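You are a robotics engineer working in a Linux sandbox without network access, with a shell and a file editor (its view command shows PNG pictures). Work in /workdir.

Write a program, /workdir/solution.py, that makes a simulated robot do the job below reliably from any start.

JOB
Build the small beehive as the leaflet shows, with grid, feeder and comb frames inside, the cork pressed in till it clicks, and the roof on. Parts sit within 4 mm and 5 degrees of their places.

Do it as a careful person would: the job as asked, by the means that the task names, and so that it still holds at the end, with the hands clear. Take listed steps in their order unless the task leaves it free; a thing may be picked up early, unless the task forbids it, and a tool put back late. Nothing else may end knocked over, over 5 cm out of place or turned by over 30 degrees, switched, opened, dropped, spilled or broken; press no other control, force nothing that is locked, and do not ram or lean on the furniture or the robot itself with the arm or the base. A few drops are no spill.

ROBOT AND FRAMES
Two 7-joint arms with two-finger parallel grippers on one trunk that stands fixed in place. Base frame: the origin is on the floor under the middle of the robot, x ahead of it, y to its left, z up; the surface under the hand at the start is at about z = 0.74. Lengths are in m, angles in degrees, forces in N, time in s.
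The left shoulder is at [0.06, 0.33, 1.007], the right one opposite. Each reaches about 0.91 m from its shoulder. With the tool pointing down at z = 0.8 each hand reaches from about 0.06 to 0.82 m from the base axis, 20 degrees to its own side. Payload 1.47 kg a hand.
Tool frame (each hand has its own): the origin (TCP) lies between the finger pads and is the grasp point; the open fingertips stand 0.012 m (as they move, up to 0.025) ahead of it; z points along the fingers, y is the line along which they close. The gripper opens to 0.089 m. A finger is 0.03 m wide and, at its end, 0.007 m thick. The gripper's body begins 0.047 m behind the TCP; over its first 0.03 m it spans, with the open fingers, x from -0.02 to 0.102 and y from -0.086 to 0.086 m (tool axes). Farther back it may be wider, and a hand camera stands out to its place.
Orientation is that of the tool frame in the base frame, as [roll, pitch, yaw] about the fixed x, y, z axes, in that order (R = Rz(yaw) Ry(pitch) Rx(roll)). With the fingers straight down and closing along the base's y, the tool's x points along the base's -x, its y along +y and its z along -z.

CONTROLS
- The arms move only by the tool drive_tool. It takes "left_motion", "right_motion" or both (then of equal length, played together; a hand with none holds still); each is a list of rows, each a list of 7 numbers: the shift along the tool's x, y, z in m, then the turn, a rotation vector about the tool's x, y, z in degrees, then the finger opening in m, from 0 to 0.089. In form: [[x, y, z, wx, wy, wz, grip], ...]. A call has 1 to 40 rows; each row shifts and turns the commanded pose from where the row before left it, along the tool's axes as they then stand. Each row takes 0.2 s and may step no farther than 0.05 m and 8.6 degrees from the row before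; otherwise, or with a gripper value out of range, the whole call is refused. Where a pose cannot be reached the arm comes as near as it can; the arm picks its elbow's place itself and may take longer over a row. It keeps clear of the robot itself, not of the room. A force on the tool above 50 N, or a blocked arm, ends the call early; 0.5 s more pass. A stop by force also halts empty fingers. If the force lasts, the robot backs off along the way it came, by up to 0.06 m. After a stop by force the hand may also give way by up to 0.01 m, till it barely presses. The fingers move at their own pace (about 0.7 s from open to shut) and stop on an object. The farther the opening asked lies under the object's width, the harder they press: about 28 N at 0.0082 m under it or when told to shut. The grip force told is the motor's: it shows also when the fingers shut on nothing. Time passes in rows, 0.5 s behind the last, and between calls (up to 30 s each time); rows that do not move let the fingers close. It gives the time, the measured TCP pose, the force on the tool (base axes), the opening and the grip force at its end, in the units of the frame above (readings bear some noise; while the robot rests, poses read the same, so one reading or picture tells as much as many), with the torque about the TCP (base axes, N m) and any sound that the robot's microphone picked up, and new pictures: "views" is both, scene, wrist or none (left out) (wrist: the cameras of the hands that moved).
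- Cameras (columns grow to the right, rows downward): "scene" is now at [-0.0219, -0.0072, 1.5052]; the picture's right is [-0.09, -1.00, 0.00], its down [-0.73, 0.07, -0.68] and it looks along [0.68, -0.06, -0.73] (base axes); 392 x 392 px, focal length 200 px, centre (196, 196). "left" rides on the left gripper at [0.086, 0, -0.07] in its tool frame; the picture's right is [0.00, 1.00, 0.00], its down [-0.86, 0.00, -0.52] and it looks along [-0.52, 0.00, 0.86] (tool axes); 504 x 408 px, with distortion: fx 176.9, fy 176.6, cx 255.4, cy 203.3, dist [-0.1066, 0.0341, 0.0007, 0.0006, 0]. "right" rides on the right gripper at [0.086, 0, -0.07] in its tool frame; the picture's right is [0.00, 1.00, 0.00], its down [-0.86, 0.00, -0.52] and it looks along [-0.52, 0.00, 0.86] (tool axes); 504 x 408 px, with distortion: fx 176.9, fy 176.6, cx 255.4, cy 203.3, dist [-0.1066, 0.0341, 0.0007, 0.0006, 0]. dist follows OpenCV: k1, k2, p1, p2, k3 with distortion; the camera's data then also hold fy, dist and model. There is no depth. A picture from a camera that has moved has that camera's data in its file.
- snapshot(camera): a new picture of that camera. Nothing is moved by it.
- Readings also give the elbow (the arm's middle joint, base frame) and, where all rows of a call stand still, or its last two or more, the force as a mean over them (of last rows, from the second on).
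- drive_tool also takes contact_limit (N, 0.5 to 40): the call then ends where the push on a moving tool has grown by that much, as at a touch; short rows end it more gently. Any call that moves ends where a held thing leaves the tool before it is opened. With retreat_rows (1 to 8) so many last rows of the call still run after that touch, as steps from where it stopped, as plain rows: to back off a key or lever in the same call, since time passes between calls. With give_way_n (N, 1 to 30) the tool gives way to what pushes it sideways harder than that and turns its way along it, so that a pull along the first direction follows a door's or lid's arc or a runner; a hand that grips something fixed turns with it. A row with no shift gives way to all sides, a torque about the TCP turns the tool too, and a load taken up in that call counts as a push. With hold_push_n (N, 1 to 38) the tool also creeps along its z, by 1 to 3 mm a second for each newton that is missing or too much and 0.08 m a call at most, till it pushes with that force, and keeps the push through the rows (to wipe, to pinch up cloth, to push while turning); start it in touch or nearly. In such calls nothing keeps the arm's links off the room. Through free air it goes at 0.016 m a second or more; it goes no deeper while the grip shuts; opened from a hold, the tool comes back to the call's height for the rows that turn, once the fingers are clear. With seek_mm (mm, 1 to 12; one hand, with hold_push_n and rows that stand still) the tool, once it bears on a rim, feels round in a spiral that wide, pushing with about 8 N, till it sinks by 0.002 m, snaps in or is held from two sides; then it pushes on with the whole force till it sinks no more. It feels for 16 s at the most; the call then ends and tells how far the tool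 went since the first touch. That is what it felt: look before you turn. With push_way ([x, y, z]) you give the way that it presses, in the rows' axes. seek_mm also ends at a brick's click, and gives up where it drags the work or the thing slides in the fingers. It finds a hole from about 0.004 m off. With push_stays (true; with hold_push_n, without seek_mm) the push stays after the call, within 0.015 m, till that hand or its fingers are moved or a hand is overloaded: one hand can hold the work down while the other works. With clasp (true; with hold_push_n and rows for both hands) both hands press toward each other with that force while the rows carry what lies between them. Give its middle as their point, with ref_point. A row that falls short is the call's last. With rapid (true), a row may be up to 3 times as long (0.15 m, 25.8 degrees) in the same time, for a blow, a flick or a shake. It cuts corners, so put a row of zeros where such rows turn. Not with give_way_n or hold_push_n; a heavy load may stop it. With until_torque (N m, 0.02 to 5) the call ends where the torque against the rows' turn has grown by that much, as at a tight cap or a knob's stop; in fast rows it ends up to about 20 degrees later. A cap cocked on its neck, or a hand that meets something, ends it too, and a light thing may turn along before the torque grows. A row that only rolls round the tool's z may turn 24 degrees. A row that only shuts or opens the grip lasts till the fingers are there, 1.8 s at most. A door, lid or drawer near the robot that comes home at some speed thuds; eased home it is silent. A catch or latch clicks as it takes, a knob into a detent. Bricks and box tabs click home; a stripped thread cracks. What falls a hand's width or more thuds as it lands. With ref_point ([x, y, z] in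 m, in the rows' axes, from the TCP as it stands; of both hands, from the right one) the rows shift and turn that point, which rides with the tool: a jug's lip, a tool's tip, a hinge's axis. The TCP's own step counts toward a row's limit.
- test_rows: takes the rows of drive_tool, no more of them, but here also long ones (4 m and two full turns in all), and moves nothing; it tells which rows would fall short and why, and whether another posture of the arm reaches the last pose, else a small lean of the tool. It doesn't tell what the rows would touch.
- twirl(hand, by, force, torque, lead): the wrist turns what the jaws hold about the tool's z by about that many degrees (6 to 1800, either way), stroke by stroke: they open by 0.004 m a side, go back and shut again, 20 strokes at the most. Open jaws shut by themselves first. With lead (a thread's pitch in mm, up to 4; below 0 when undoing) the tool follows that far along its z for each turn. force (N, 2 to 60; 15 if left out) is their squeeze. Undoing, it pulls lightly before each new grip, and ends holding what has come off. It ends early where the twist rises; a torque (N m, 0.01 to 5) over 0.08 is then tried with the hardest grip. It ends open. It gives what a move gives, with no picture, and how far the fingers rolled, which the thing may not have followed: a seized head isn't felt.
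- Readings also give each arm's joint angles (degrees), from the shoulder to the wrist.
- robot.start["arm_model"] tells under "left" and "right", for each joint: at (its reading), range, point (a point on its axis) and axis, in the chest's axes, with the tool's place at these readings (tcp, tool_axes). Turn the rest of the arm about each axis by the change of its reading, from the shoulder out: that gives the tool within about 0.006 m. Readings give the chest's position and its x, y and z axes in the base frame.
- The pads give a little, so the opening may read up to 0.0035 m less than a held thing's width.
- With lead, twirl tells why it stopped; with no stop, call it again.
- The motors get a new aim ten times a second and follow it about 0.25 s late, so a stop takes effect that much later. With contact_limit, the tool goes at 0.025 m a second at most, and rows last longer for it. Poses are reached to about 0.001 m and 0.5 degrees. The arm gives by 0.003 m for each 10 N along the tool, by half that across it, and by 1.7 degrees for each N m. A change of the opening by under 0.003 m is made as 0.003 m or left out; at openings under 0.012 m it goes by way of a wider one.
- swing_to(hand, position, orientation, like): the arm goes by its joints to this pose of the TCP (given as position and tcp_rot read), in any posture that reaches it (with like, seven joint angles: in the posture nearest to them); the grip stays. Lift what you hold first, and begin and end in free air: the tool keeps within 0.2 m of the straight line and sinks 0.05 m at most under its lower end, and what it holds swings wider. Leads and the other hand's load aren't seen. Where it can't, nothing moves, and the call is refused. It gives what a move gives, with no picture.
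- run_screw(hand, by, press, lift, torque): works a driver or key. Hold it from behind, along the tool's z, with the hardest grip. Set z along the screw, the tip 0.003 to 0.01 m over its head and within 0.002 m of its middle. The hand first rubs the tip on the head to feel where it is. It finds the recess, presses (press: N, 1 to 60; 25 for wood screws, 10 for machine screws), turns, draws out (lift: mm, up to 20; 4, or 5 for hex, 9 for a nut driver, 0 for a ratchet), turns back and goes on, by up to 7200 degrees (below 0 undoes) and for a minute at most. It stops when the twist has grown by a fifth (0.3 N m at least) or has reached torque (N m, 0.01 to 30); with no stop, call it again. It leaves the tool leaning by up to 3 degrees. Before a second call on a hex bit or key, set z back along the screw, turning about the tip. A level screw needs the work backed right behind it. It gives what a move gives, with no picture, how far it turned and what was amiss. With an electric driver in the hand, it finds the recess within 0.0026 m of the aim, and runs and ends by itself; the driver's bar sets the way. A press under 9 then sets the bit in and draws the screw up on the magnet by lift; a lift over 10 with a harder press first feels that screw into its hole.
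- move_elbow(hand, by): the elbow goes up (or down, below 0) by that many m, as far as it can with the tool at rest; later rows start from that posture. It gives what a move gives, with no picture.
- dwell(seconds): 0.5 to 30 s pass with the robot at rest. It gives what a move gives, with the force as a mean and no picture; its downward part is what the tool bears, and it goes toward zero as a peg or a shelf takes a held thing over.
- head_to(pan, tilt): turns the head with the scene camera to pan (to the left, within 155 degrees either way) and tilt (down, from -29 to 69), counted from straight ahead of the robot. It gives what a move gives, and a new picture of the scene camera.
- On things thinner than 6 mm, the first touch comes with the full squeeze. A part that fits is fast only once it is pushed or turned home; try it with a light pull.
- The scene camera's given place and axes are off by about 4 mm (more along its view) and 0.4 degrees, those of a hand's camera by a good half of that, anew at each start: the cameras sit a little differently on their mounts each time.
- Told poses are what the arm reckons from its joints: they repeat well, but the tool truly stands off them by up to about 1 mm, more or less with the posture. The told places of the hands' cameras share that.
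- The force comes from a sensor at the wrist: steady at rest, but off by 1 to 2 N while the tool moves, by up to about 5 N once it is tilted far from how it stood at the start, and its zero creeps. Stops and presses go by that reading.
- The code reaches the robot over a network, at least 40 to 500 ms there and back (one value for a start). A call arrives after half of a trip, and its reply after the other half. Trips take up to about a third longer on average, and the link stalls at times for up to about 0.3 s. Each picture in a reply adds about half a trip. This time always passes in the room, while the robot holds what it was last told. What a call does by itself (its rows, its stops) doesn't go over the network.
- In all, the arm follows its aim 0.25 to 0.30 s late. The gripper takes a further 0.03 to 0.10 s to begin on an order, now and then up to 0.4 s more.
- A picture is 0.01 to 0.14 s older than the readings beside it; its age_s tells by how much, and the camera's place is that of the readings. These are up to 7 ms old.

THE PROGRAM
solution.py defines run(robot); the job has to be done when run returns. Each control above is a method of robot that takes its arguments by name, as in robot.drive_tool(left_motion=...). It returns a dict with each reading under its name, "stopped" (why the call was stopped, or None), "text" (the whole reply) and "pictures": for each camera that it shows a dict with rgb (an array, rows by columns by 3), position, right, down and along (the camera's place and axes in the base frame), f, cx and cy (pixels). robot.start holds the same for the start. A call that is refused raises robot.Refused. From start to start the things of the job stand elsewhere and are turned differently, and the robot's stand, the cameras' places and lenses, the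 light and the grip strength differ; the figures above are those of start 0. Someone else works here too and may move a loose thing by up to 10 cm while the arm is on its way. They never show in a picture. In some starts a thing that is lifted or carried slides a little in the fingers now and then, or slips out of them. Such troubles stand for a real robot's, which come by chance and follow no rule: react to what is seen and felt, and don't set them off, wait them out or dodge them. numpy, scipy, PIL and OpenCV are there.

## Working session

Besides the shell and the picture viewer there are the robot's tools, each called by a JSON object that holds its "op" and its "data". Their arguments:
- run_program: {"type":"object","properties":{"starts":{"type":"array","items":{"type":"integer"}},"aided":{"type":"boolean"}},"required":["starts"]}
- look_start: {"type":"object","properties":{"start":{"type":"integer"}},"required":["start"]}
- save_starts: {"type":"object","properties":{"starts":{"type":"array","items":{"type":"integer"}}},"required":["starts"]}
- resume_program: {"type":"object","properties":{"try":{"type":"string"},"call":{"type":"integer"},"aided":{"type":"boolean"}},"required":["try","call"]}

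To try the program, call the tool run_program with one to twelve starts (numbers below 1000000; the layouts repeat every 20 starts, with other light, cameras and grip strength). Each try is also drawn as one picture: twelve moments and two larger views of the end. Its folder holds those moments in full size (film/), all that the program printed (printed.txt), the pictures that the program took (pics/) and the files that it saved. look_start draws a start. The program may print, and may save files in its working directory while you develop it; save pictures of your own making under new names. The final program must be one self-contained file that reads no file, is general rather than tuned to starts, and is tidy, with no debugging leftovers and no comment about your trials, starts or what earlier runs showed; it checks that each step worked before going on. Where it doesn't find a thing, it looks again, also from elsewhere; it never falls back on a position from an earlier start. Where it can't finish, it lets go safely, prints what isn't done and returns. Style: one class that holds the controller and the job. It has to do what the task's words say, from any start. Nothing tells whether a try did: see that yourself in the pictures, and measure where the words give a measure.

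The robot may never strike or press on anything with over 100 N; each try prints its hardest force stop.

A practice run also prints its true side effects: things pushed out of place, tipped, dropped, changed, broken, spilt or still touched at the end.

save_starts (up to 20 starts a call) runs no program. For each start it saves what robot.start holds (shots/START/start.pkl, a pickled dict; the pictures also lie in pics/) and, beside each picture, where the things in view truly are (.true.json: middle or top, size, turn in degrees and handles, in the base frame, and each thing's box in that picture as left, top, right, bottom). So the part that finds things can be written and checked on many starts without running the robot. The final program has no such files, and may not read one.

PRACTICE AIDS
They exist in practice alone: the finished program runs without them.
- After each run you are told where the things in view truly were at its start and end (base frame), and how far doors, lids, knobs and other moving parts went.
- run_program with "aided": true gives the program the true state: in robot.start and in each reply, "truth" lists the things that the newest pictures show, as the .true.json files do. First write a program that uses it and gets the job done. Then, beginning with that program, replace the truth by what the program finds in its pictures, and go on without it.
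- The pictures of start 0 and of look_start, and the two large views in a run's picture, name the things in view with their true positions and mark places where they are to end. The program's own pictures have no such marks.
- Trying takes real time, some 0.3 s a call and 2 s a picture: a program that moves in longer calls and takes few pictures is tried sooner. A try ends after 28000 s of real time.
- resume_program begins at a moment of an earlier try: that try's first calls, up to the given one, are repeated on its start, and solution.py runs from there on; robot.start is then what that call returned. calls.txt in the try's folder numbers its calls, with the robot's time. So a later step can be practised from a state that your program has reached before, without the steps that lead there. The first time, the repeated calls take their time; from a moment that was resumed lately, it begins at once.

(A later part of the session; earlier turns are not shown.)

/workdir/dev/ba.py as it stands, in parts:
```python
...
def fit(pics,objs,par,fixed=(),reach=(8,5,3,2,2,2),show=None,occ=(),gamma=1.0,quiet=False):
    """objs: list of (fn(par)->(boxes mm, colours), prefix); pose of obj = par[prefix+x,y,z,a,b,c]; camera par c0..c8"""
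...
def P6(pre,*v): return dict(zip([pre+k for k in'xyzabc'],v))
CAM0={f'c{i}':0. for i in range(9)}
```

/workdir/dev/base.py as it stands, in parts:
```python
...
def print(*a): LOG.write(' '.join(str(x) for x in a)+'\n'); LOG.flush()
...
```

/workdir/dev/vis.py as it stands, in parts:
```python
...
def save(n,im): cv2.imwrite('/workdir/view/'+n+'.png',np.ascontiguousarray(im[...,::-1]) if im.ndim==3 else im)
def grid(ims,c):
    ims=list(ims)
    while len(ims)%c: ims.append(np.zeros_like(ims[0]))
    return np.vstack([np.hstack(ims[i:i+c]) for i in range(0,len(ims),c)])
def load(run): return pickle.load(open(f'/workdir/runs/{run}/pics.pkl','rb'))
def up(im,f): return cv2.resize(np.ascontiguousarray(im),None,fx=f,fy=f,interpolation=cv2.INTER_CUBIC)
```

View /workdir/view/a.png

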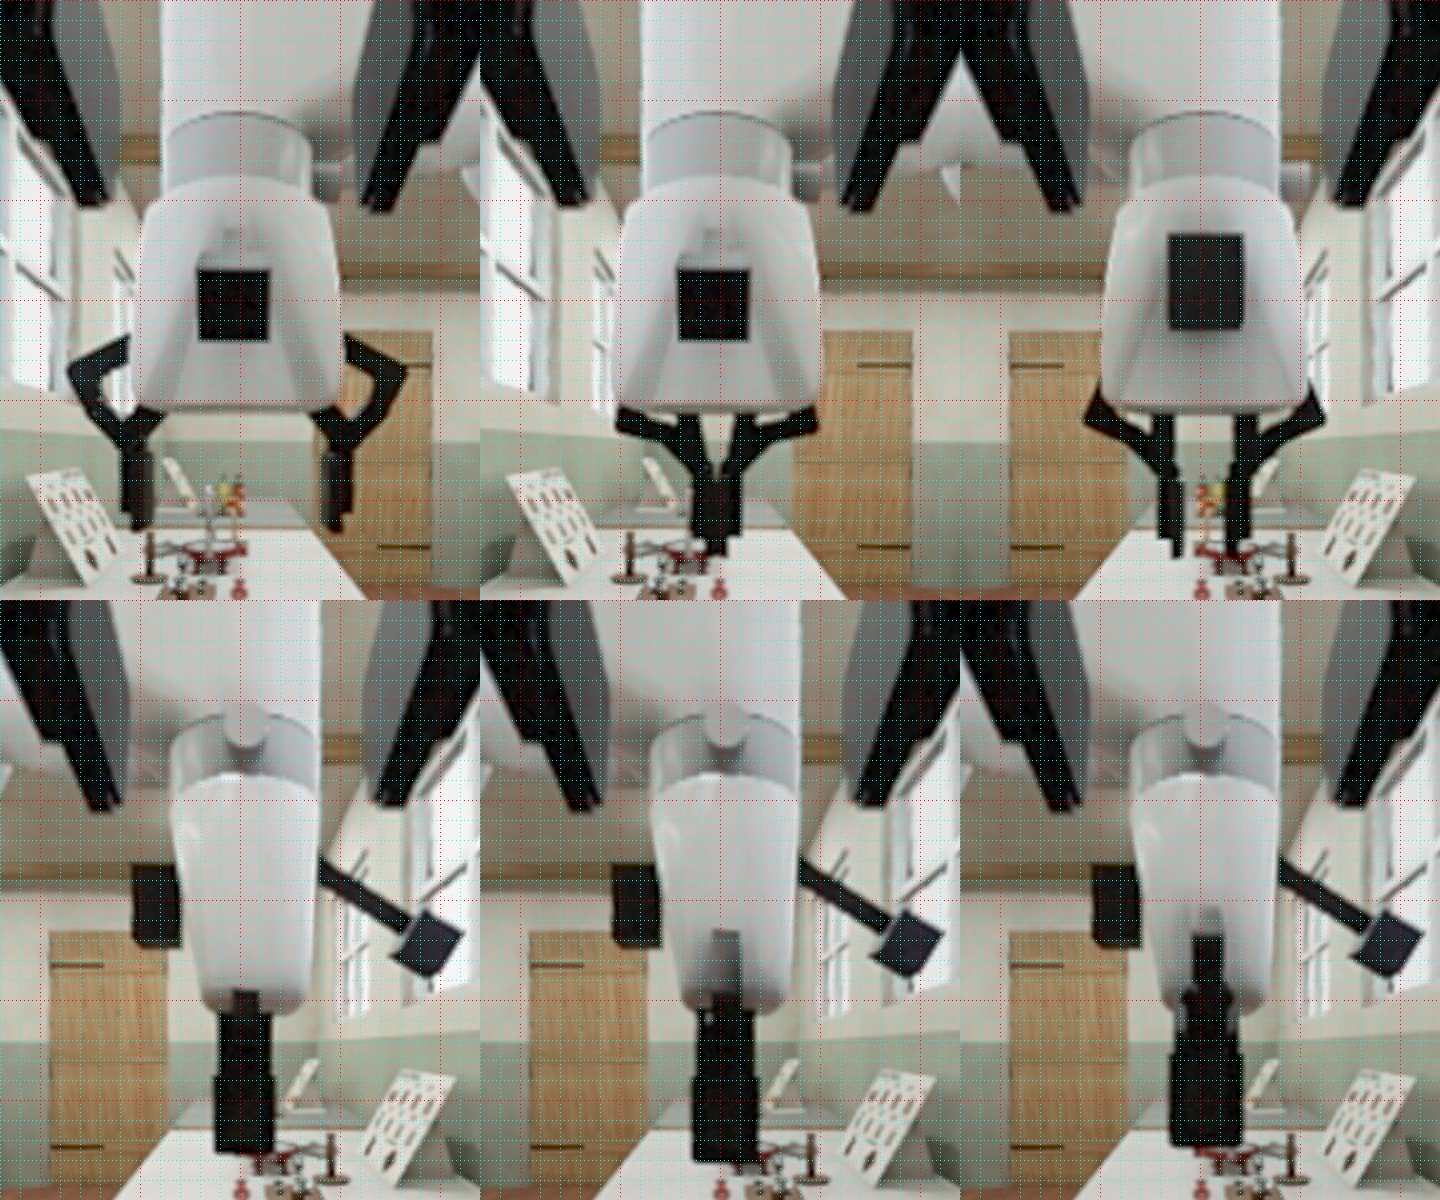

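```bash
cd /workdir
mkdir -p src && cat > src/p1_geo.py <<'E'
"""Builds the small beehive in the order of its leaflet.

Every thing is a set of boxes and cylinders.  Things are found by colour and outline, then
measured by fitting their edges to the pictures of the hand cameras, which are calibrated on the
way.  Grips are planned against that model, with a hand-over where one hand cannot do the move.
Poses are 4 x 4 matrices in metres; the tables of shapes are in millimetres.
"""
import functools
import itertools

import cv2
import numpy as np
from scipy.spatial.transform import Rotation

MM = 0.001
TABLE = 0.74
HANDS = ("left", "right")
OTHER = {"left": "right", "right": "left"}
SIDE = {"left": 1, "right": -1}
WIDE_OPEN = 0.089


# ---------------------------------------------------------------------------------------- poses

def shift(x=0.0, y=0.0, z=0.0):
    pose = np.eye(4)
    pose[:3, 3] = x, y, z
    return pose


def turn(axis, degrees):
    pose = np.eye(4)
    pose[:3, :3] = Rotation.from_euler(axis, degrees, degrees=True).as_matrix()
    return pose


def spot(x, y, z, yaw=0):
    """A level pose given in millimetres and degrees."""
    return shift(x * MM, y * MM, z * MM) @ turn("z", yaw)


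def nudge(step):
    """The pose for a shift (m) and a rotation vector (rad)."""
    pose = shift(*step[:3])
    pose[:3, :3] = cv2.Rodrigues(np.array(step[3:], float))[0]
    return pose


inverse = np.linalg.inv


def apply(pose, points):
    return points @ pose[:3, :3].T + pose[:3, 3]


def length(vectors):
    return np.linalg.norm(vectors, axis=-1)


def unit(vectors):
    return vectors / (length(vectors)[..., None] + 1e-12)


def angle_between(first, second):
    return np.degrees(Rotation.from_matrix(first[:3, :3].T @ second[:3, :3]).magnitude())


def pointing_down(x, y, z, yaw=0):
    """A tool pose with the fingers down; at yaw 0 the camera is on the robot's side."""
    return shift(x, y, z) @ turn("z", yaw) @ turn("y", 180)


def between(start, end, step, spin=0, degrees=8.0):
    """Poses along the straight way to `end`, with `spin` more degrees about the tool's z."""
    way = end[:3, 3] - start[:3, 3]
    rotation = Rotation.from_matrix(start[:3, :3].T @ end[:3, :3]).as_rotvec()
    swept = np.hypot(np.degrees(length(rotation[:2])), np.degrees(rotation[2]) + spin)
    count = max(1, int(np.ceil(max(length(way) / step, swept / degrees))))
    return [shift(*way * share) @ start @ nudge([0, 0, 0, *rotation * share])
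            @ turn("z", spin * share) for share in np.arange(1, count + 1) / count]


# --------------------------------------------------------------------------------------- shapes

def box(material, *limits):
    return material, np.sort(np.reshape(limits, (3, 2))) * MM, False


def cylinder(material, x, radius, low, high):
    return material, np.array([[x - radius, x + radius], [-radius, radius], [low, high]]) * MM, True


def long_wall(material, inward):
    teeth = ((-94.5, -77), (-59, -41), (-23, -5), (13, 94.5))
    return ([box(material, -94.5, 94.5, -4, 4, 0, 80)]
            + [box(material, *tooth, -4, 4, 80, 90) for tooth in teeth]
            + [box("pine", x, x + 4, 4 * inward, 9 * inward, 16, 88) for x in (28.5, 40.5)])


SHAPES = {
    "hive": [box("pine", -115, 115, -75, 75, 0, 15), box("yellow", -80, 0, -105, -75, 0, 14.5)]
    + [box("pine", a * x0, a * x1, b * y0, b * y1, 15, 135) for a in (1, -1) for b in (1, -1)
       for x0, x1, y0, y1 in ((96, 115, 56, 75), (89, 96, 66.5, 75), (89, 97.5, 49, 57.5),
                              (106.5, 115, 49, 56))],
    "rack": [box("walnut", -150, 150, -165, 165, 0, 15), box("walnut", -114, -106, 86, 98, 15, 63)]
    + [box("walnut", x - half, x + half, y + s * slot, y + s * (slot + 6), 15, 26) for s in (1, -1)
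       for x, y, half, slot in ((40, 70, 83, 4.4), (40, 135, 83, 4.4), (74, 0, 55, 4.4),
                                (-74, 0, 55, 4.4), (-74, -66, 55, 3.6), (74, -66, 50, 5.4),
                                (74, -132, 50, 5.4), (-74, -132, 50, 5.4), (-110, 110, 23, 2.4))],
    "leaflet": [box("white", -210, 210, 0, 3, 0, 326)],
    "yellow wall": long_wall("yellow", 1)
    + [box("metal", -40 + s * x, -40 + s * 27.7, *y, 14, 39.5) for s in (1, -1)
       for x, y in ((23.8, (-9, -4)), (17.6, (-11, -9)))],
    "blue wall": long_wall("blue", -1),
    "white wall": [box("white", -55, 55, -4, 4, 0, 90)],
    "grid": [box("red", -57, 57, -3, 3, 0, 89)],
    "frame": [box("lath", -66, 66, -8, 8, 74, 82), box("comb", -50, 50, -3, 3, 6, 74),
              box("lath", -50, 50, -5, 5, 0, 6)]
    + [box("lath", s * 50, s * 56, -5, 5, 0, 74) for s in (1, -1)],
    "feeder": [box("white", -25, 25, -4, 4, 60, 84), box("white", -27, 27, -47, 47, 0, 60)],
    "gate": [box("green", -22, 22, -1.8, 1.8, 0, 66), box("green", -9, 9, -22, -1.8, 48, 66)],
    "cover": [cylinder("walnut", 0, 11, 8, 26), box("ply", -105.7, 105.7, -47.7, 47.7, 0, 8),
              cylinder("table", 70, 11, 8, 8.1)]
    + [box("ply", -87.7, 87.7, s * 47.7, s * 65.7, 0, 8) for s in (1, -1)],
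    "cork": [cylinder("cork", 0, 14.5, 8, 24), cylinder("cork", 0, 10.5, 0, 8)],
    "roof": [box("walnut", -55, 55, -9, 9, 50, 70), box("roofing", -125, 125, -85, 85, 0, 50)],
}


def kind(name):
    return name.rstrip(" 123")


def contains(boxes, points):
    """For each point and each box, whether the point lies inside."""
    return ((points[:, None] > boxes[..., 0]) & (points[:, None] < boxes[..., 1])).all(2)


def solid_edges(limits, is_round):
    """Rows of point, direction and the two outward normals along the edges of one solid."""
    axes, rows = np.eye(3), []
    if is_round:
        radius = np.ptp(limits[0]) / 2
        for angle, end in itertools.product(np.radians(np.arange(0, 360, 9)), (0, 1)):
            out = np.array([np.cos(angle), np.sin(angle), 0])
            point = np.append(limits[:2].mean(1), limits[2, end]) + radius * out
            rows.append([point, np.cross(axes[2], out), out, axes[2] * (2 * end - 1)])
        return np.array(rows)
    for a, end_b, end_c in itertools.product(range(3), (0, 1), (0, 1)):
        b, c = (a + 1) % 3, (a + 2) % 3
        count = int(np.clip(np.ptp(limits[a]) / (2.5 * MM), 1, 32))
        for along in np.linspace(*limits[a], count + 2)[1:-1]:
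            point = along * axes[a] + limits[b, end_b] * axes[b] + limits[c, end_c] * axes[c]
            rows.append([point, axes[a], axes[b] * (2 * end_b - 1), axes[c] * (2 * end_c - 1)])
    return np.array(rows)


@functools.lru_cache(None)
def model(name):
    """A thing's boxes, outline points and sharp outer edges, in its own frame."""
    materials, boxes, rounds = (np.array(column) for column in zip(*SHAPES[kind(name)]))
    cores = boxes.copy()
    cores[rounds, :2] = boxes[rounds, :2] * 0.7 + boxes[rounds, :2].mean(2, keepdims=True) * 0.3
    edges, hulls = [], []
    for material, limits, is_round in zip(materials, boxes, rounds):
        rows = solid_edges(limits, is_round)
        points, first, second = rows[:, 0], rows[:, 2] * 0.4 * MM, rows[:, 3] * 0.4 * MM
        alike = cores[materials == material]
        edges.append(rows[~(contains(alike, points + first - second).any(1)
                            | contains(alike, points - first + second).any(1)
                            | contains(cores, points + first + second).any(1))])
        hulls.append(points.reshape(-1, 2, 3)[::4].reshape(-1, 3) if is_round
                     else np.array(list(itertools.product(*limits))))
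    corners = np.vstack(hulls)
    return {"materials": materials, "boxes": boxes, "rounds": rounds, "cores": cores,
            "edges": np.vstack(edges), "hulls": hulls, "corners": corners,
            "middle": (corners.min(0) + corners.max(0)) / 2, "size": np.ptp(corners, axis=0)}


def middle(name, pose):
    return apply(pose, model(name)["middle"])


def fingertip(opening):
    """How far the fingertips stand ahead of the TCP; they swing on links of 55 mm."""
    return np.sqrt(0.055 ** 2 - (opening / 2 - 0.009) ** 2) - 0.030


def hand_boxes(opening):
    """Fingers, links, body, wrist and, last, the camera with its strut, in the tool frame."""
    pad, tip = opening / 2 / MM, fingertip(opening) / MM
    limits = [(-x, x, s * (pad + inner), s * (pad + outer), tip - back, tip - front)
              for x, inner, outer, front, back in ((15, 0, 7, 0, 9), (15, 0, 13, 9, 42),
                                                   (13, 2, 28, 42, 60), (13, 2, 50, 54, 95))
              for s in (1, -1)]
    limits += [(-23, 23, -53, 53, -60, -47), (-30, 30, -53, 53, -95, -60),
               (-38, 38, -53, 53, -175, -95), (-55, -30, -16, 16, -117, -77),
               (-45, 45, -45, 45, -290, -175), (30, 80, -6, 6, -122, -85),
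               (70, 108, -14, 14, -95, -60)]
    return np.sort(np.reshape(limits, (-1, 3, 2))) * MM


def gap(poses, boxes, other_pose, other_boxes):
    """For each pose of a body, how far it stays from another one (separating axes)."""
    poses = inverse(other_pose) @ np.reshape(poses, (-1, 4, 4))
    gaps = []
    for chunk in np.array_split(poses, len(poses) // 200 + 1):
        own = chunk[:, :3, :3].transpose(0, 2, 1)
        fixed = np.broadcast_to(np.eye(3), own.shape)
        crossed = np.cross(own[:, :, None], fixed[:, None]).reshape(-1, 9, 3) + 1e-9
        axes = np.concatenate([own, fixed, unit(crossed)], axis=1)
        local = axes @ chunk[:, :3, :3]
        first = local @ boxes.mean(2).T + axes @ chunk[:, :3, 3:]
        second = axes @ other_boxes.mean(2).T
        first_half = np.abs(local) @ np.ptp(boxes, axis=2).T / 2
        second_half = np.abs(axes) @ np.ptp(other_boxes, axis=2).T / 2
        apart = (np.abs(first[..., None] - second[:, :, None])
                 - first_half[..., None] - second_half[:, :, None])
        gaps.append(apart.max(1).min((1, 2)))
    return np.concatenate(gaps)


def bounds(boxes):
    return np.stack([boxes[..., 0].min(0), boxes[..., 1].max(0)], axis=1)[None]


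def clearance(poses, boxes, bodies):
    """For each pose of a body, its gap to the nearest of the (pose, boxes) in `bodies`."""
    poses = np.reshape(poses, (-1, 4, 4))
    least = np.ones(len(poses))
    for pose, others in bodies:
        gaps = gap(poses, bounds(boxes), pose, bounds(others))
        near = gaps < 0.06
        gaps[near] = gap(poses[near], boxes, pose, others)
        least = np.minimum(least, gaps)
    return least


def hidden(eye, points, bodies):
    """Which of the points have one of the bodies between them and the eye."""
    blocked = np.zeros(len(points), bool)
    for pose, boxes in bodies:
        origin = apply(inverse(pose), eye)
        rays = (points - eye) @ pose[:3, :3] + 1e-12
        hits = np.flatnonzero(~blocked)
        for limits in (bounds(boxes), boxes):
            cuts = (limits - origin[:, None]) / rays[hits, None, :, None]
            enter = np.minimum(cuts[..., 0], cuts[..., 1]).max(2)
            leave = np.maximum(cuts[..., 0], cuts[..., 1]).min(2)
            hits = hits[((enter < leave) & (enter < 1) & (leave > 0)).any(1)]
        blocked[hits] = True
    return blocked


E
cat > src/p2_vision.py <<'E'
# --------------------------------------------------------------------------------------- vision

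def make_view(camera, picture, hands):
    """A picture with its lens, its told camera pose and the hands that may hide things in it."""
    left, _, right = np.linalg.svd(
        np.column_stack([picture["right"], picture["down"], picture["along"]]))
    told = shift(*picture["position"])
    told[:3, :3] = left @ right
    return {"camera": camera, "told": told, "pose": told, "hands": hands,
            "image": cv2.GaussianBlur(np.asarray(picture["rgb"], np.float32), (0, 0), 0.6),
            "focal": np.array([picture["f"], picture.get("fy", picture["f"])]),
            "centre": np.array([picture["cx"], picture["cy"]]) - 0.5,
            "distortion": picture.get("dist", np.zeros(5))}


def project(view, points):
    """Pixels of points in the base frame; what lies behind the camera falls far outside."""
    local = (points - view["pose"][:3, 3]) @ view["pose"][:3, :3]
    depth = np.maximum(local[..., 2], 0.002)
    x, y = local[..., 0] / depth, local[..., 1] / depth
    k1, k2, p1, p2, k3 = view["distortion"]
    square = np.minimum(x * x + y * y, 4.0)
    radial = 1 + square * (k1 + square * (k2 + square * k3))
    radial += 2 * (p1 * np.clip(y, -2, 2) + p2 * np.clip(x, -2, 2))
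    return (np.stack([x * radial + p2 * square, y * radial + p1 * square], axis=-1)
            * view["focal"] + view["centre"])


def in_picture(view, pixels, border=5):
    return ((pixels > border) & (pixels < np.array(view["image"].shape[1::-1]) - border)).all(-1)


def sample(image, pixels):
    flat = pixels.reshape(len(pixels), -1, 2).astype(np.float32)
    values = cv2.remap(image, flat, None, cv2.INTER_CUBIC, borderMode=cv2.BORDER_REPLICATE)
    return values.reshape(pixels.shape[:-1] + image.shape[2:])


def opaque(poses):
    return [(pose, model(name)["cores"]) for name, pose in poses.items()]


def visible_edges(view, name, poses):
    """The edge rows of a thing that this view should show."""
    edges = model(name)["edges"]
    points = apply(poses[name], edges[:, 0] + 0.3 * MM * (edges[:, 2] + edges[:, 3]))
    inside = in_picture(view, project(view, points))
    return edges[inside][~hidden(view["pose"][:3, 3], points[inside], opaque(poses) + view["hands"])]


def match_edges(view, edges, pose, span):
    """Seeks a step in colour across each edge, up to `span` pixels away.

    Gives the points, how their pixels move across the edge as they move, and each step's
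    distance and weight.
    """
    points = apply(pose, edges[:, 0])
    pixels = project(view, points)
    motion = (project(view, points[:, None] + 1e-5 * np.eye(3)) - pixels[:, None]) / 1e-5
    run = np.einsum("ni,nij->nj", edges[:, 1] @ pose[:3, :3].T, motion)
    along = unit(run)
    across = along[:, ::-1] * [1, -1]
    offsets = np.arange(-span - 1, span + 1.1, 0.5)
    profile = sample(view["image"], pixels[:, None, None]
                     + offsets[:, None, None] * across[:, None, None]
                     + np.array([[-1], [0], [1]]) * along[:, None, None]).mean(2)
    steps = length(profile[:, 2:] - profile[:, :-2])
    before, step, after = steps[:, :-2], steps[:, 1:-1], steps[:, 2:]
    strength = np.clip((step - 6) / 24, 0, 1) * (step > before) * (step >= after)
    best = np.arange(len(edges)), (strength * np.exp(-(offsets[2:-2] / span) ** 2)).argmax(1)
    refined = (before - after)[best] / np.minimum((before - 2 * step + after)[best], -1e-6) / 4
    weight = strength[best] * np.minimum(length(run) * 2.5 * MM, 1)
    return (points, np.einsum("nij,nj->ni", motion, across),
            offsets[2:-2][best[1]] + np.clip(refined, -0.5, 0.5), weight)


def levers(frame, points, slopes):
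    """How the pixels move for shifts along and turns about the axes of a frame."""
    return np.hstack([slopes @ frame[:3, :3],
                      np.cross(points - frame[:3, 3], slopes) @ frame[:3, :3]])


def fit_edges(views, poses, loose, cameras, spans):
    """Moves things and cameras until the things' edges lie on those in the views.

    `loose` lists (names, frame, spread): things that move as one, and how far they may be
    off along and about the axes of that frame.  `cameras` gives that spread for the cameras
    that may be off.  Returns the new poses and a correction for each of these cameras.
    """
    spread = np.concatenate([group[2] for group in loose] + list(cameras.values()))
    state = np.zeros((len(loose) + len(cameras), 6))
    slots = {camera: len(loose) + i for i, camera in enumerate(cameras)}

    def moved():
        return {**poses, **{name: frame @ nudge(step) @ inverse(frame) @ poses[name]
                            for (names, frame, _), step in zip(loose, state) for name in names}}

    seen = {}
    for turn_number, span in enumerate(spans):
        now, rows, misses, weights = moved(), [], [], []
        for number, view in enumerate(views):
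            slot = slots.get(view["camera"])
            if slot is not None:
                view = {**view, "pose": view["pose"] @ nudge(state[slot])}
            for index, (names, frame, _) in enumerate(loose):
                for name in names:
                    if turn_number % 3 == 0:
                        seen[number, name] = visible_edges(view, name, now)
                    if not len(seen[number, name]):
                        continue
                    points, slopes, miss, weight = match_edges(view, seen[number, name],
                                                               now[name], span)
                    row = np.zeros((len(points), *state.shape))
                    row[:, index] = levers(frame @ shift(*state[index, :3]), points, slopes)
                    if slot is not None:
                        row[:, slot] = -levers(view["pose"], points, slopes)
                    rows.append(row.reshape(len(points), -1))
                    misses.append(miss)
                    weights.append(weight)
        if not rows:
            break
        rows, weights = np.vstack(rows), np.concatenate(weights)
        wanted = np.concatenate(misses) + rows @ state.ravel()
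        for scale in (span / 2, span / 3, span / 5, span / 5):
            trust = weights / (1 + ((wanted - rows @ state.ravel()) / scale) ** 2)
            weighted = (rows * spread).T * trust
            state = (spread * np.linalg.solve(weighted @ (rows * spread) + np.eye(len(spread)),
                                              weighted @ wanted)).reshape(state.shape)
    return moved(), {camera: nudge(state[slot]) for camera, slot in slots.items()}


def spread(shifts, turns):
    """How far a pose may be off, from millimetres and degrees."""
    return np.append(np.broadcast_to(shifts, 3) * MM, np.radians(np.broadcast_to(turns, 3)))


E
cat > dev/tr.py <<'E'
"""dev helpers: load the sources, truth poses"""
import sys,glob,json,pickle,time
sys.path.insert(0,'/workdir/dev')
import vis
for f in sorted(glob.glob('/workdir/src/p*.py')): exec(compile(open(f).read(),f,'exec'))
NAMES={'hive floor':'hive','yellow hive wall':'yellow wall','blue hive wall':'blue wall','white hive wall':'white wall','red queen grid':'grid','comb frame':'frame','green entrance gate':'gate','bee feeder':'feeder','inner cover':'cover','hive roof':'roof','cork':'cork','panel board':'rack','leaflet':'leaflet'}
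def truth_poses(things):
    out={};seen=set();cnt={}
    for t in things:
        k=(t['name'],tuple(t['centre']))
        if k in seen or t['name'] not in NAMES: continue
        seen.add(k); n=NAMES[t['name']]
        if n in('white wall','frame'): cnt[n]=cnt.get(n,0)+1; n+=f' {cnt[n]}'
        R=turn('z',t['yaw'])
        if n=='leaflet': R=R@turn('x',-36)
        if n=='gate':
            if t['tilt'] in(90,83): continue
            R=R@turn('x',t['tilt'])
        out[n]=shift(*t['centre'])@R@shift(*-model(n)['middle'])
    return out
def shot(s):
    d=pickle.load(open(f'/workdir/shots/{s}/start.pkl','rb'))
    th=sum([json.load(open(f'/workdir/shots/{s}/pics/000_{c}.true.json'))['things'] for c in('scene','right','left')],[])
    tools={}
    for h in HANDS:
        T=shift(*d[h+'_position']); T[:3,:3]=Rotation.from_euler('xyz',d[h+'_tcp_rot'],degrees=True).as_matrix(); tools[h]=T
    V=[make_view(c,p,[(tools[h],hand_boxes(0.089)[:-2] if h==c else hand_boxes(0.089)) for h in HANDS]) for c,p in d['pictures'].items()]
    return V,truth_poses(th)
def overlay(v,poses,f=2,names=None,crop=None):
    im=vis.up(np.clip(v['image'],0,255).astype(np.uint8),f); pts=[]
    for n in names or poses:
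        e=visible_edges(v,n,poses); u=project(v,apply(poses[n],e[:,0])); pts+=list(u)
        for a in u:
            x,y=np.round((a+0.5)*f-0.5).astype(int); im[y:y+1+(f>2),x:x+1+(f>2)]=(255,0,255)
    if crop:
        c=((np.min(pts,0)+np.max(pts,0))/2*f).astype(int) if pts else np.array([250*f,200*f]); w,h=crop; x=np.clip(c[0]-w//2,0,im.shape[1]-w); y=np.clip(c[1]-h//2,0,im.shape[0]-h); im=im[y:y+h,x:x+w]
    return im if v['camera']=='scene' else im[::-1,::-1]
def p6(T): return np.round(np.r_[T[:3,3]*1000,Rotation.from_matrix(T[:3,:3]).as_rotvec(degrees=True)],1)
np.set_printoptions(suppress=True,linewidth=170)
E
cat > dev/m5.py <<'E'
from ba import *
P=load('006_start18')
def roof(p): return [[-p['X'],p['X'],-p['Y'],p['Y'],0,p['h']],[-p['x'],p['x'],-p['y'],p['y'],p['h'],p['H']]],[0,1]
geo=dict(X=125,Y=85,h=50,x=55,y=9,H=70)
par=dict(**geo,**CAM0,**P6('F',621,-448,740,0,0,-95))
H=[p for p in P if p['tag']=='roof']
fit(H,[(roof,'F')],par,fixed=list(geo)+['c6','c7','c8','Fz','Fa','Fb','c5'],reach=(8,6,4))
fit(H,[(roof,'F')],par,fixed=['X','c6','c7','c8','Fz','Fa','Fb','c5','H'],reach=(5,4,3,2,2))
E
cd dev; python3 m5.py; cat > col1.py <<'E'
from tr import *
out={}
for s in range(20):
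    V,T=shot(s); t0=time.time()
    loose=[([n],T[n],spread((1,1,0),(0,0,0.5))) for n in T if n not in('leaflet',)]
    T2,C=fit_edges(V,T,loose,{c:spread(4,0.5) for c in('left','right','scene')},(6,4,3,2,2))
    for v in V: v['pose']=v['pose']@C[v['camera']]
    out[s]=(V,T2)
    if s<4: print(s,round(time.time()-t0,1),[p6(c) for c in C.values()])
pickle.dump(out,open('shots.pkl','wb'))
V,T=out[6]
vis.save('a',np.hstack([overlay(V[1],T,2)[100:716,100:900],overlay(V[0],T,3,crop=(700,616))]))
E
python3 col1.py
```

```text
n 1697 med 0.096 c0=0.92 c1=4.12 c2=-7.92 c3=-0.23 c4=0.30 Fx=621.16 Fy=-447.40 Fc=-94.97
n 1681 med 0.085 Y=84.85 h=49.52 x=54.26 y=8.88 c0=1.10 c1=4.37 c2=-7.20 c3=-0.13 c4=0.27 Fx=621.16 Fy=-447.45 Fc=-95.01
0 0.7 [array([-0.2,  1.1, -1.1,  0.2,  0.1, -0.2]), array([ 3.3,  3.6, -4. , -0.2,  0.3,  0.1]), array([ 0.5,  1.1,  0.5, -0. , -0.2,  0.1])]
1 0.6 [array([ 0.1, -2.5, -3.2, -0.4,  0.1,  0.1]), array([0.8, 1.7, 2.7, 0.2, 0.2, 0.3]), array([ 0.9, -1.6, -0.6,  0.5, -0.1, -0.4])]
2 0.4 [array([ 0.5,  2.4,  1.1, -0.1,  0.6, -0.2]), array([-0.6,  1.2,  2.7,  0.4, -0.4, -0.4]), array([-3.5, -0.7, -2.6, -0. ,  0.1,  0.6])]
3 0.6 [array([-0.4,  0.4,  0.1, -0.4,  0.3,  0.3]), array([-0.2,  1.5,  0.7, -0.2,  0.1, -0.2]), array([-1. ,  2.2, -0.4,  0.1,  0.2,  0.2])]
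```

View /workdir/view/a.png

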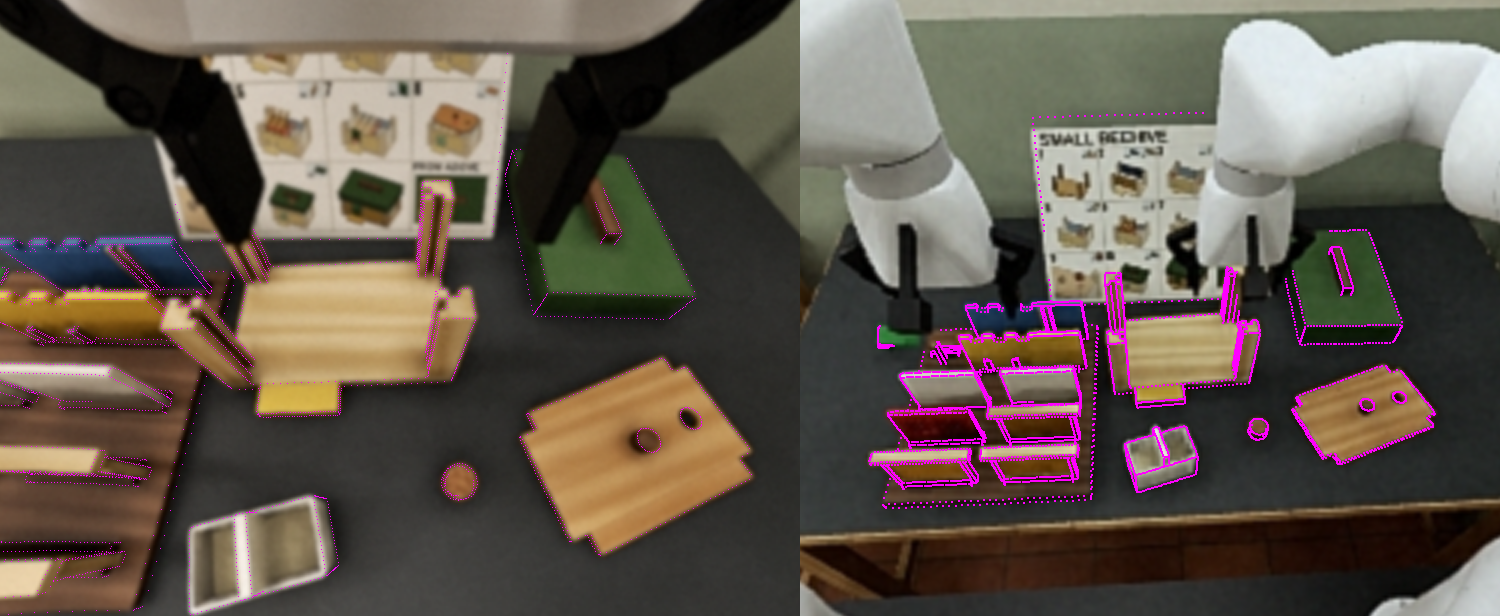

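```bash
cd /workdir/dev && cat > col2.py <<'E'
from tr import *
S=pickle.load(open('shots.pkl','rb'))
def cast(v,T):
    h,w=v['image'].shape[:2]; uv=np.stack(np.meshgrid(np.arange(w),np.arange(h)),-1).reshape(-1,1,2).astype(float)
    K=np.array([[v['focal'][0],0,v['centre'][0]],[0,v['focal'][1],v['centre'][1]],[0,0,1]])
    n=cv2.undistortPointsIter(uv,K,np.array(v['distortion'],float),None,None,(3,30,1e-6)).reshape(-1,2)
    rays=np.c_[n,np.ones(len(n))]@v['pose'][:3,:3].T; eye=v['pose'][:3,3]
    t=np.where(rays[:,2]<0,(TABLE-eye[2])/rays[:,2],9); X=eye+rays*t[:,None]
    lab=np.where((X[:,0]>T['rack'][0,3]-0.15)&(X[:,0]<0.9)&(abs(X[:,1]-T['hive'][1,3])<0.55),'table','bg').astype('U12')
    for n,P,B,M in [(n,P,model(n)['cores'],model(n)['materials']) for n,P in T.items()]+[('h',P,B+[-0.006,0.006],['hand']*len(B)) for P,B in v['hands']]:
        o=apply(inverse(P),eye); r=rays@P[:3,:3]+1e-12
        c=(bounds(B)[0]-o[:,None])/r[:,:,None]; idx=np.flatnonzero(c.min(2).max(1)<c.max(2).min(1))
        for b,m in zip(B,M):
            c=(b-o[:,None])/r[idx,:,None]; a=c.min(2).max(1); k=(a<c.max(2).min(1))&(a>0)&(a<t[idx]); t[idx[k]]=a[k]; lab[idx[k]]=m if n not in('leaflet','feeder') else n
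    return lab.reshape(h,w)
D={}
rng=np.random.default_rng(0)
for s,(V,T) in S.items():
    for v in V:
        lab=cast(v,T)
        for m in np.unique(lab):
            k=cv2.erode((lab==m).astype(np.uint8),np.ones((3,3)))>0; px=v['image'][k]
            if len(px)>3: D.setdefault(m,[]).append((s,v['camera'],px[rng.integers(0,len(px),300)]))
pickle.dump(D,open('cols.pkl','wb'))
E
python3 col2.py; cat > col3.py <<'E'
from tr import *
D=pickle.load(open('cols.pkl','rb'))
def feat(p):
    l=np.log(p+12.); return np.stack([l[...,0]-l[...,1],l[...,1]-l[...,2],l.max(-1)],-1)
ims=[]
for m,L in D.items():
    F=feat(np.vstack([x[2] for x in L])); med=np.median(F,0)
    print(m,len(L),med.round(2),(1.48*np.median(abs(F-med),0)).round(2))
    im=np.full((250,500,3),255,np.uint8); px=np.vstack([x[2] for x in L]).astype(np.uint8)
    im[:,80]=200; im[170,:250]=200; im[:,250]=0; im[-1]=0; im[:,-1]=0; im[170,250:]=200
    im[np.clip(170-F[:,1]*80,0,249).astype(int),np.clip(80+F[:,0]*80,0,249).astype(int)]=px*0.8
    im[np.clip(170-F[:,1]*80,0,249).astype(int),np.clip(250+(F[:,2]-2.5)*80,250,499).astype(int)]=px*0.8
    cv2.putText(im,m,(5,20),0,0.7,(0,0,0),2); ims.append(im)
vis.save('a',vis.grid(ims,3))
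E
python3 col3.py
```

```text
Traceback (most recent call last):
  File "/workdir/dev/col2.py", line 20, in <module>
    lab=cast(v,T)
  File "/workdir/dev/col2.py", line 9, in cast
    lab=np.where((X[:,0]>T['rack'][0,3]-0.15)&(X[:,0]<0.9)&(abs(X[:,1]-T['hive'][1,3])<0.55),'table','bg').astype('U12')
                         ~^^^^^^^^
KeyError: 'rack'
Traceback (most recent call last):
  File "/workdir/dev/col3.py", line 2, in <module>
    D=pickle.load(open('cols.pkl','rb'))
                  ~~~~^^^^^^^^^^^^^^^^^
FileNotFoundError: [Errno 2] No such file or directory: 'cols.pkl'
```

View /workdir/view/a.png

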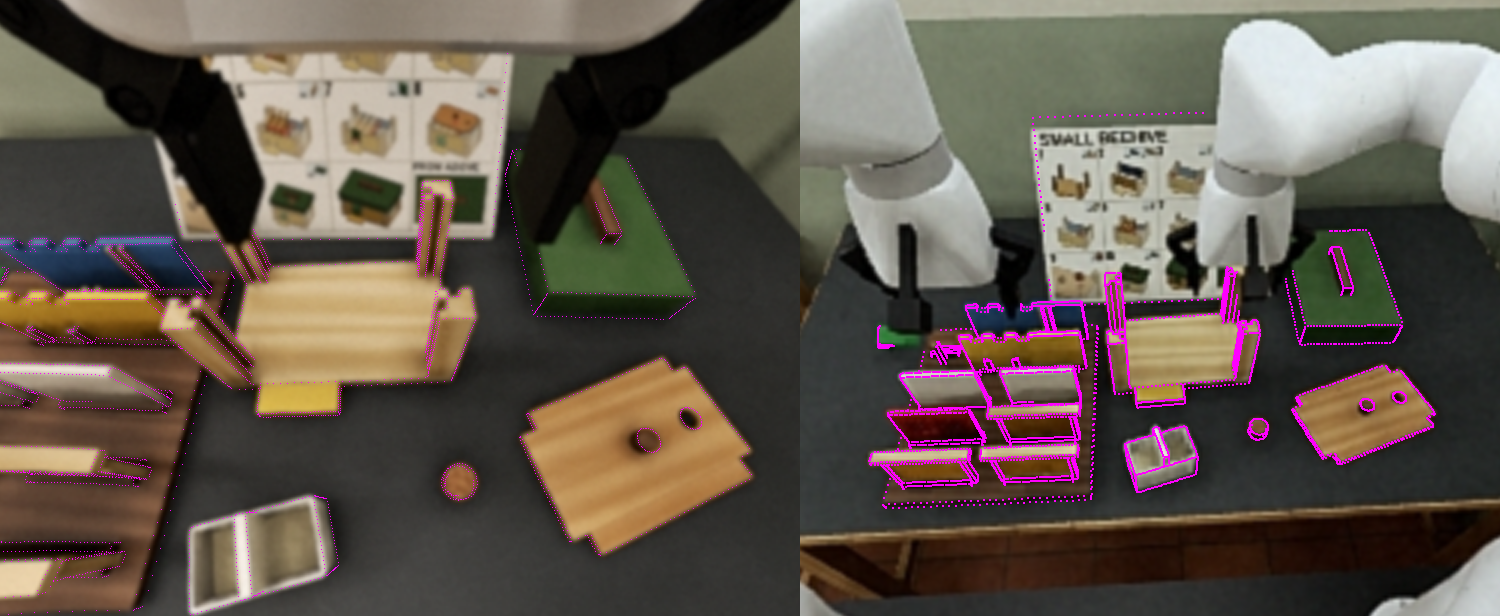

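```bash
cd /workdir/dev && sed -i "s/^for s,(V,T) in S.items():/for s,(V,T) in S.items():\n    if 'rack' not in T: continue/" col2.py && python3 col2.py && python3 col3.py
```

```text
bg 54 [0.02 0.11 4.55] [0.1  0.15 0.57]
blue 53 [-0.38 -0.26  4.42] [0.08 0.08 0.34]
comb 50 [0.45 1.04 4.66] [0.11 0.22 0.19]
cork 49 [0.32 0.43 5.13] [0.06 0.05 0.24]
feeder 54 [0.04 0.14 5.04] [0.05 0.1  0.33]
hand 54 [0.   0.08 5.03] [0.05 0.07 0.41]
lath 54 [0.08 0.24 5.47] [0.05 0.07 0.11]
pine 54 [0.13 0.36 5.33] [0.07 0.1  0.19]
ply 50 [0.25 0.47 5.27] [0.07 0.05 0.16]
red 53 [1.19 0.29 4.58] [0.25 0.18 0.45]
roofing 54 [-0.32  0.53  4.5 ] [0.05 0.07 0.42]
table 54 [-0.04  0.03  4.13] [0.05 0.05 0.31]
walnut 54 [0.3  0.3  4.52] [0.06 0.07 0.32]
white 54 [0.11 0.18 5.09] [0.07 0.07 0.24]
yellow 54 [0.25 1.04 5.14] [0.09 0.13 0.28]
green 23 [-0.63  0.58  4.97] [0.14 0.13 0.19]
metal 30 [0.32 0.53 4.21] [0.08 0.19 0.18]
leaflet 9 [0.01 0.09 5.24] [0.04 0.05 0.26]
```

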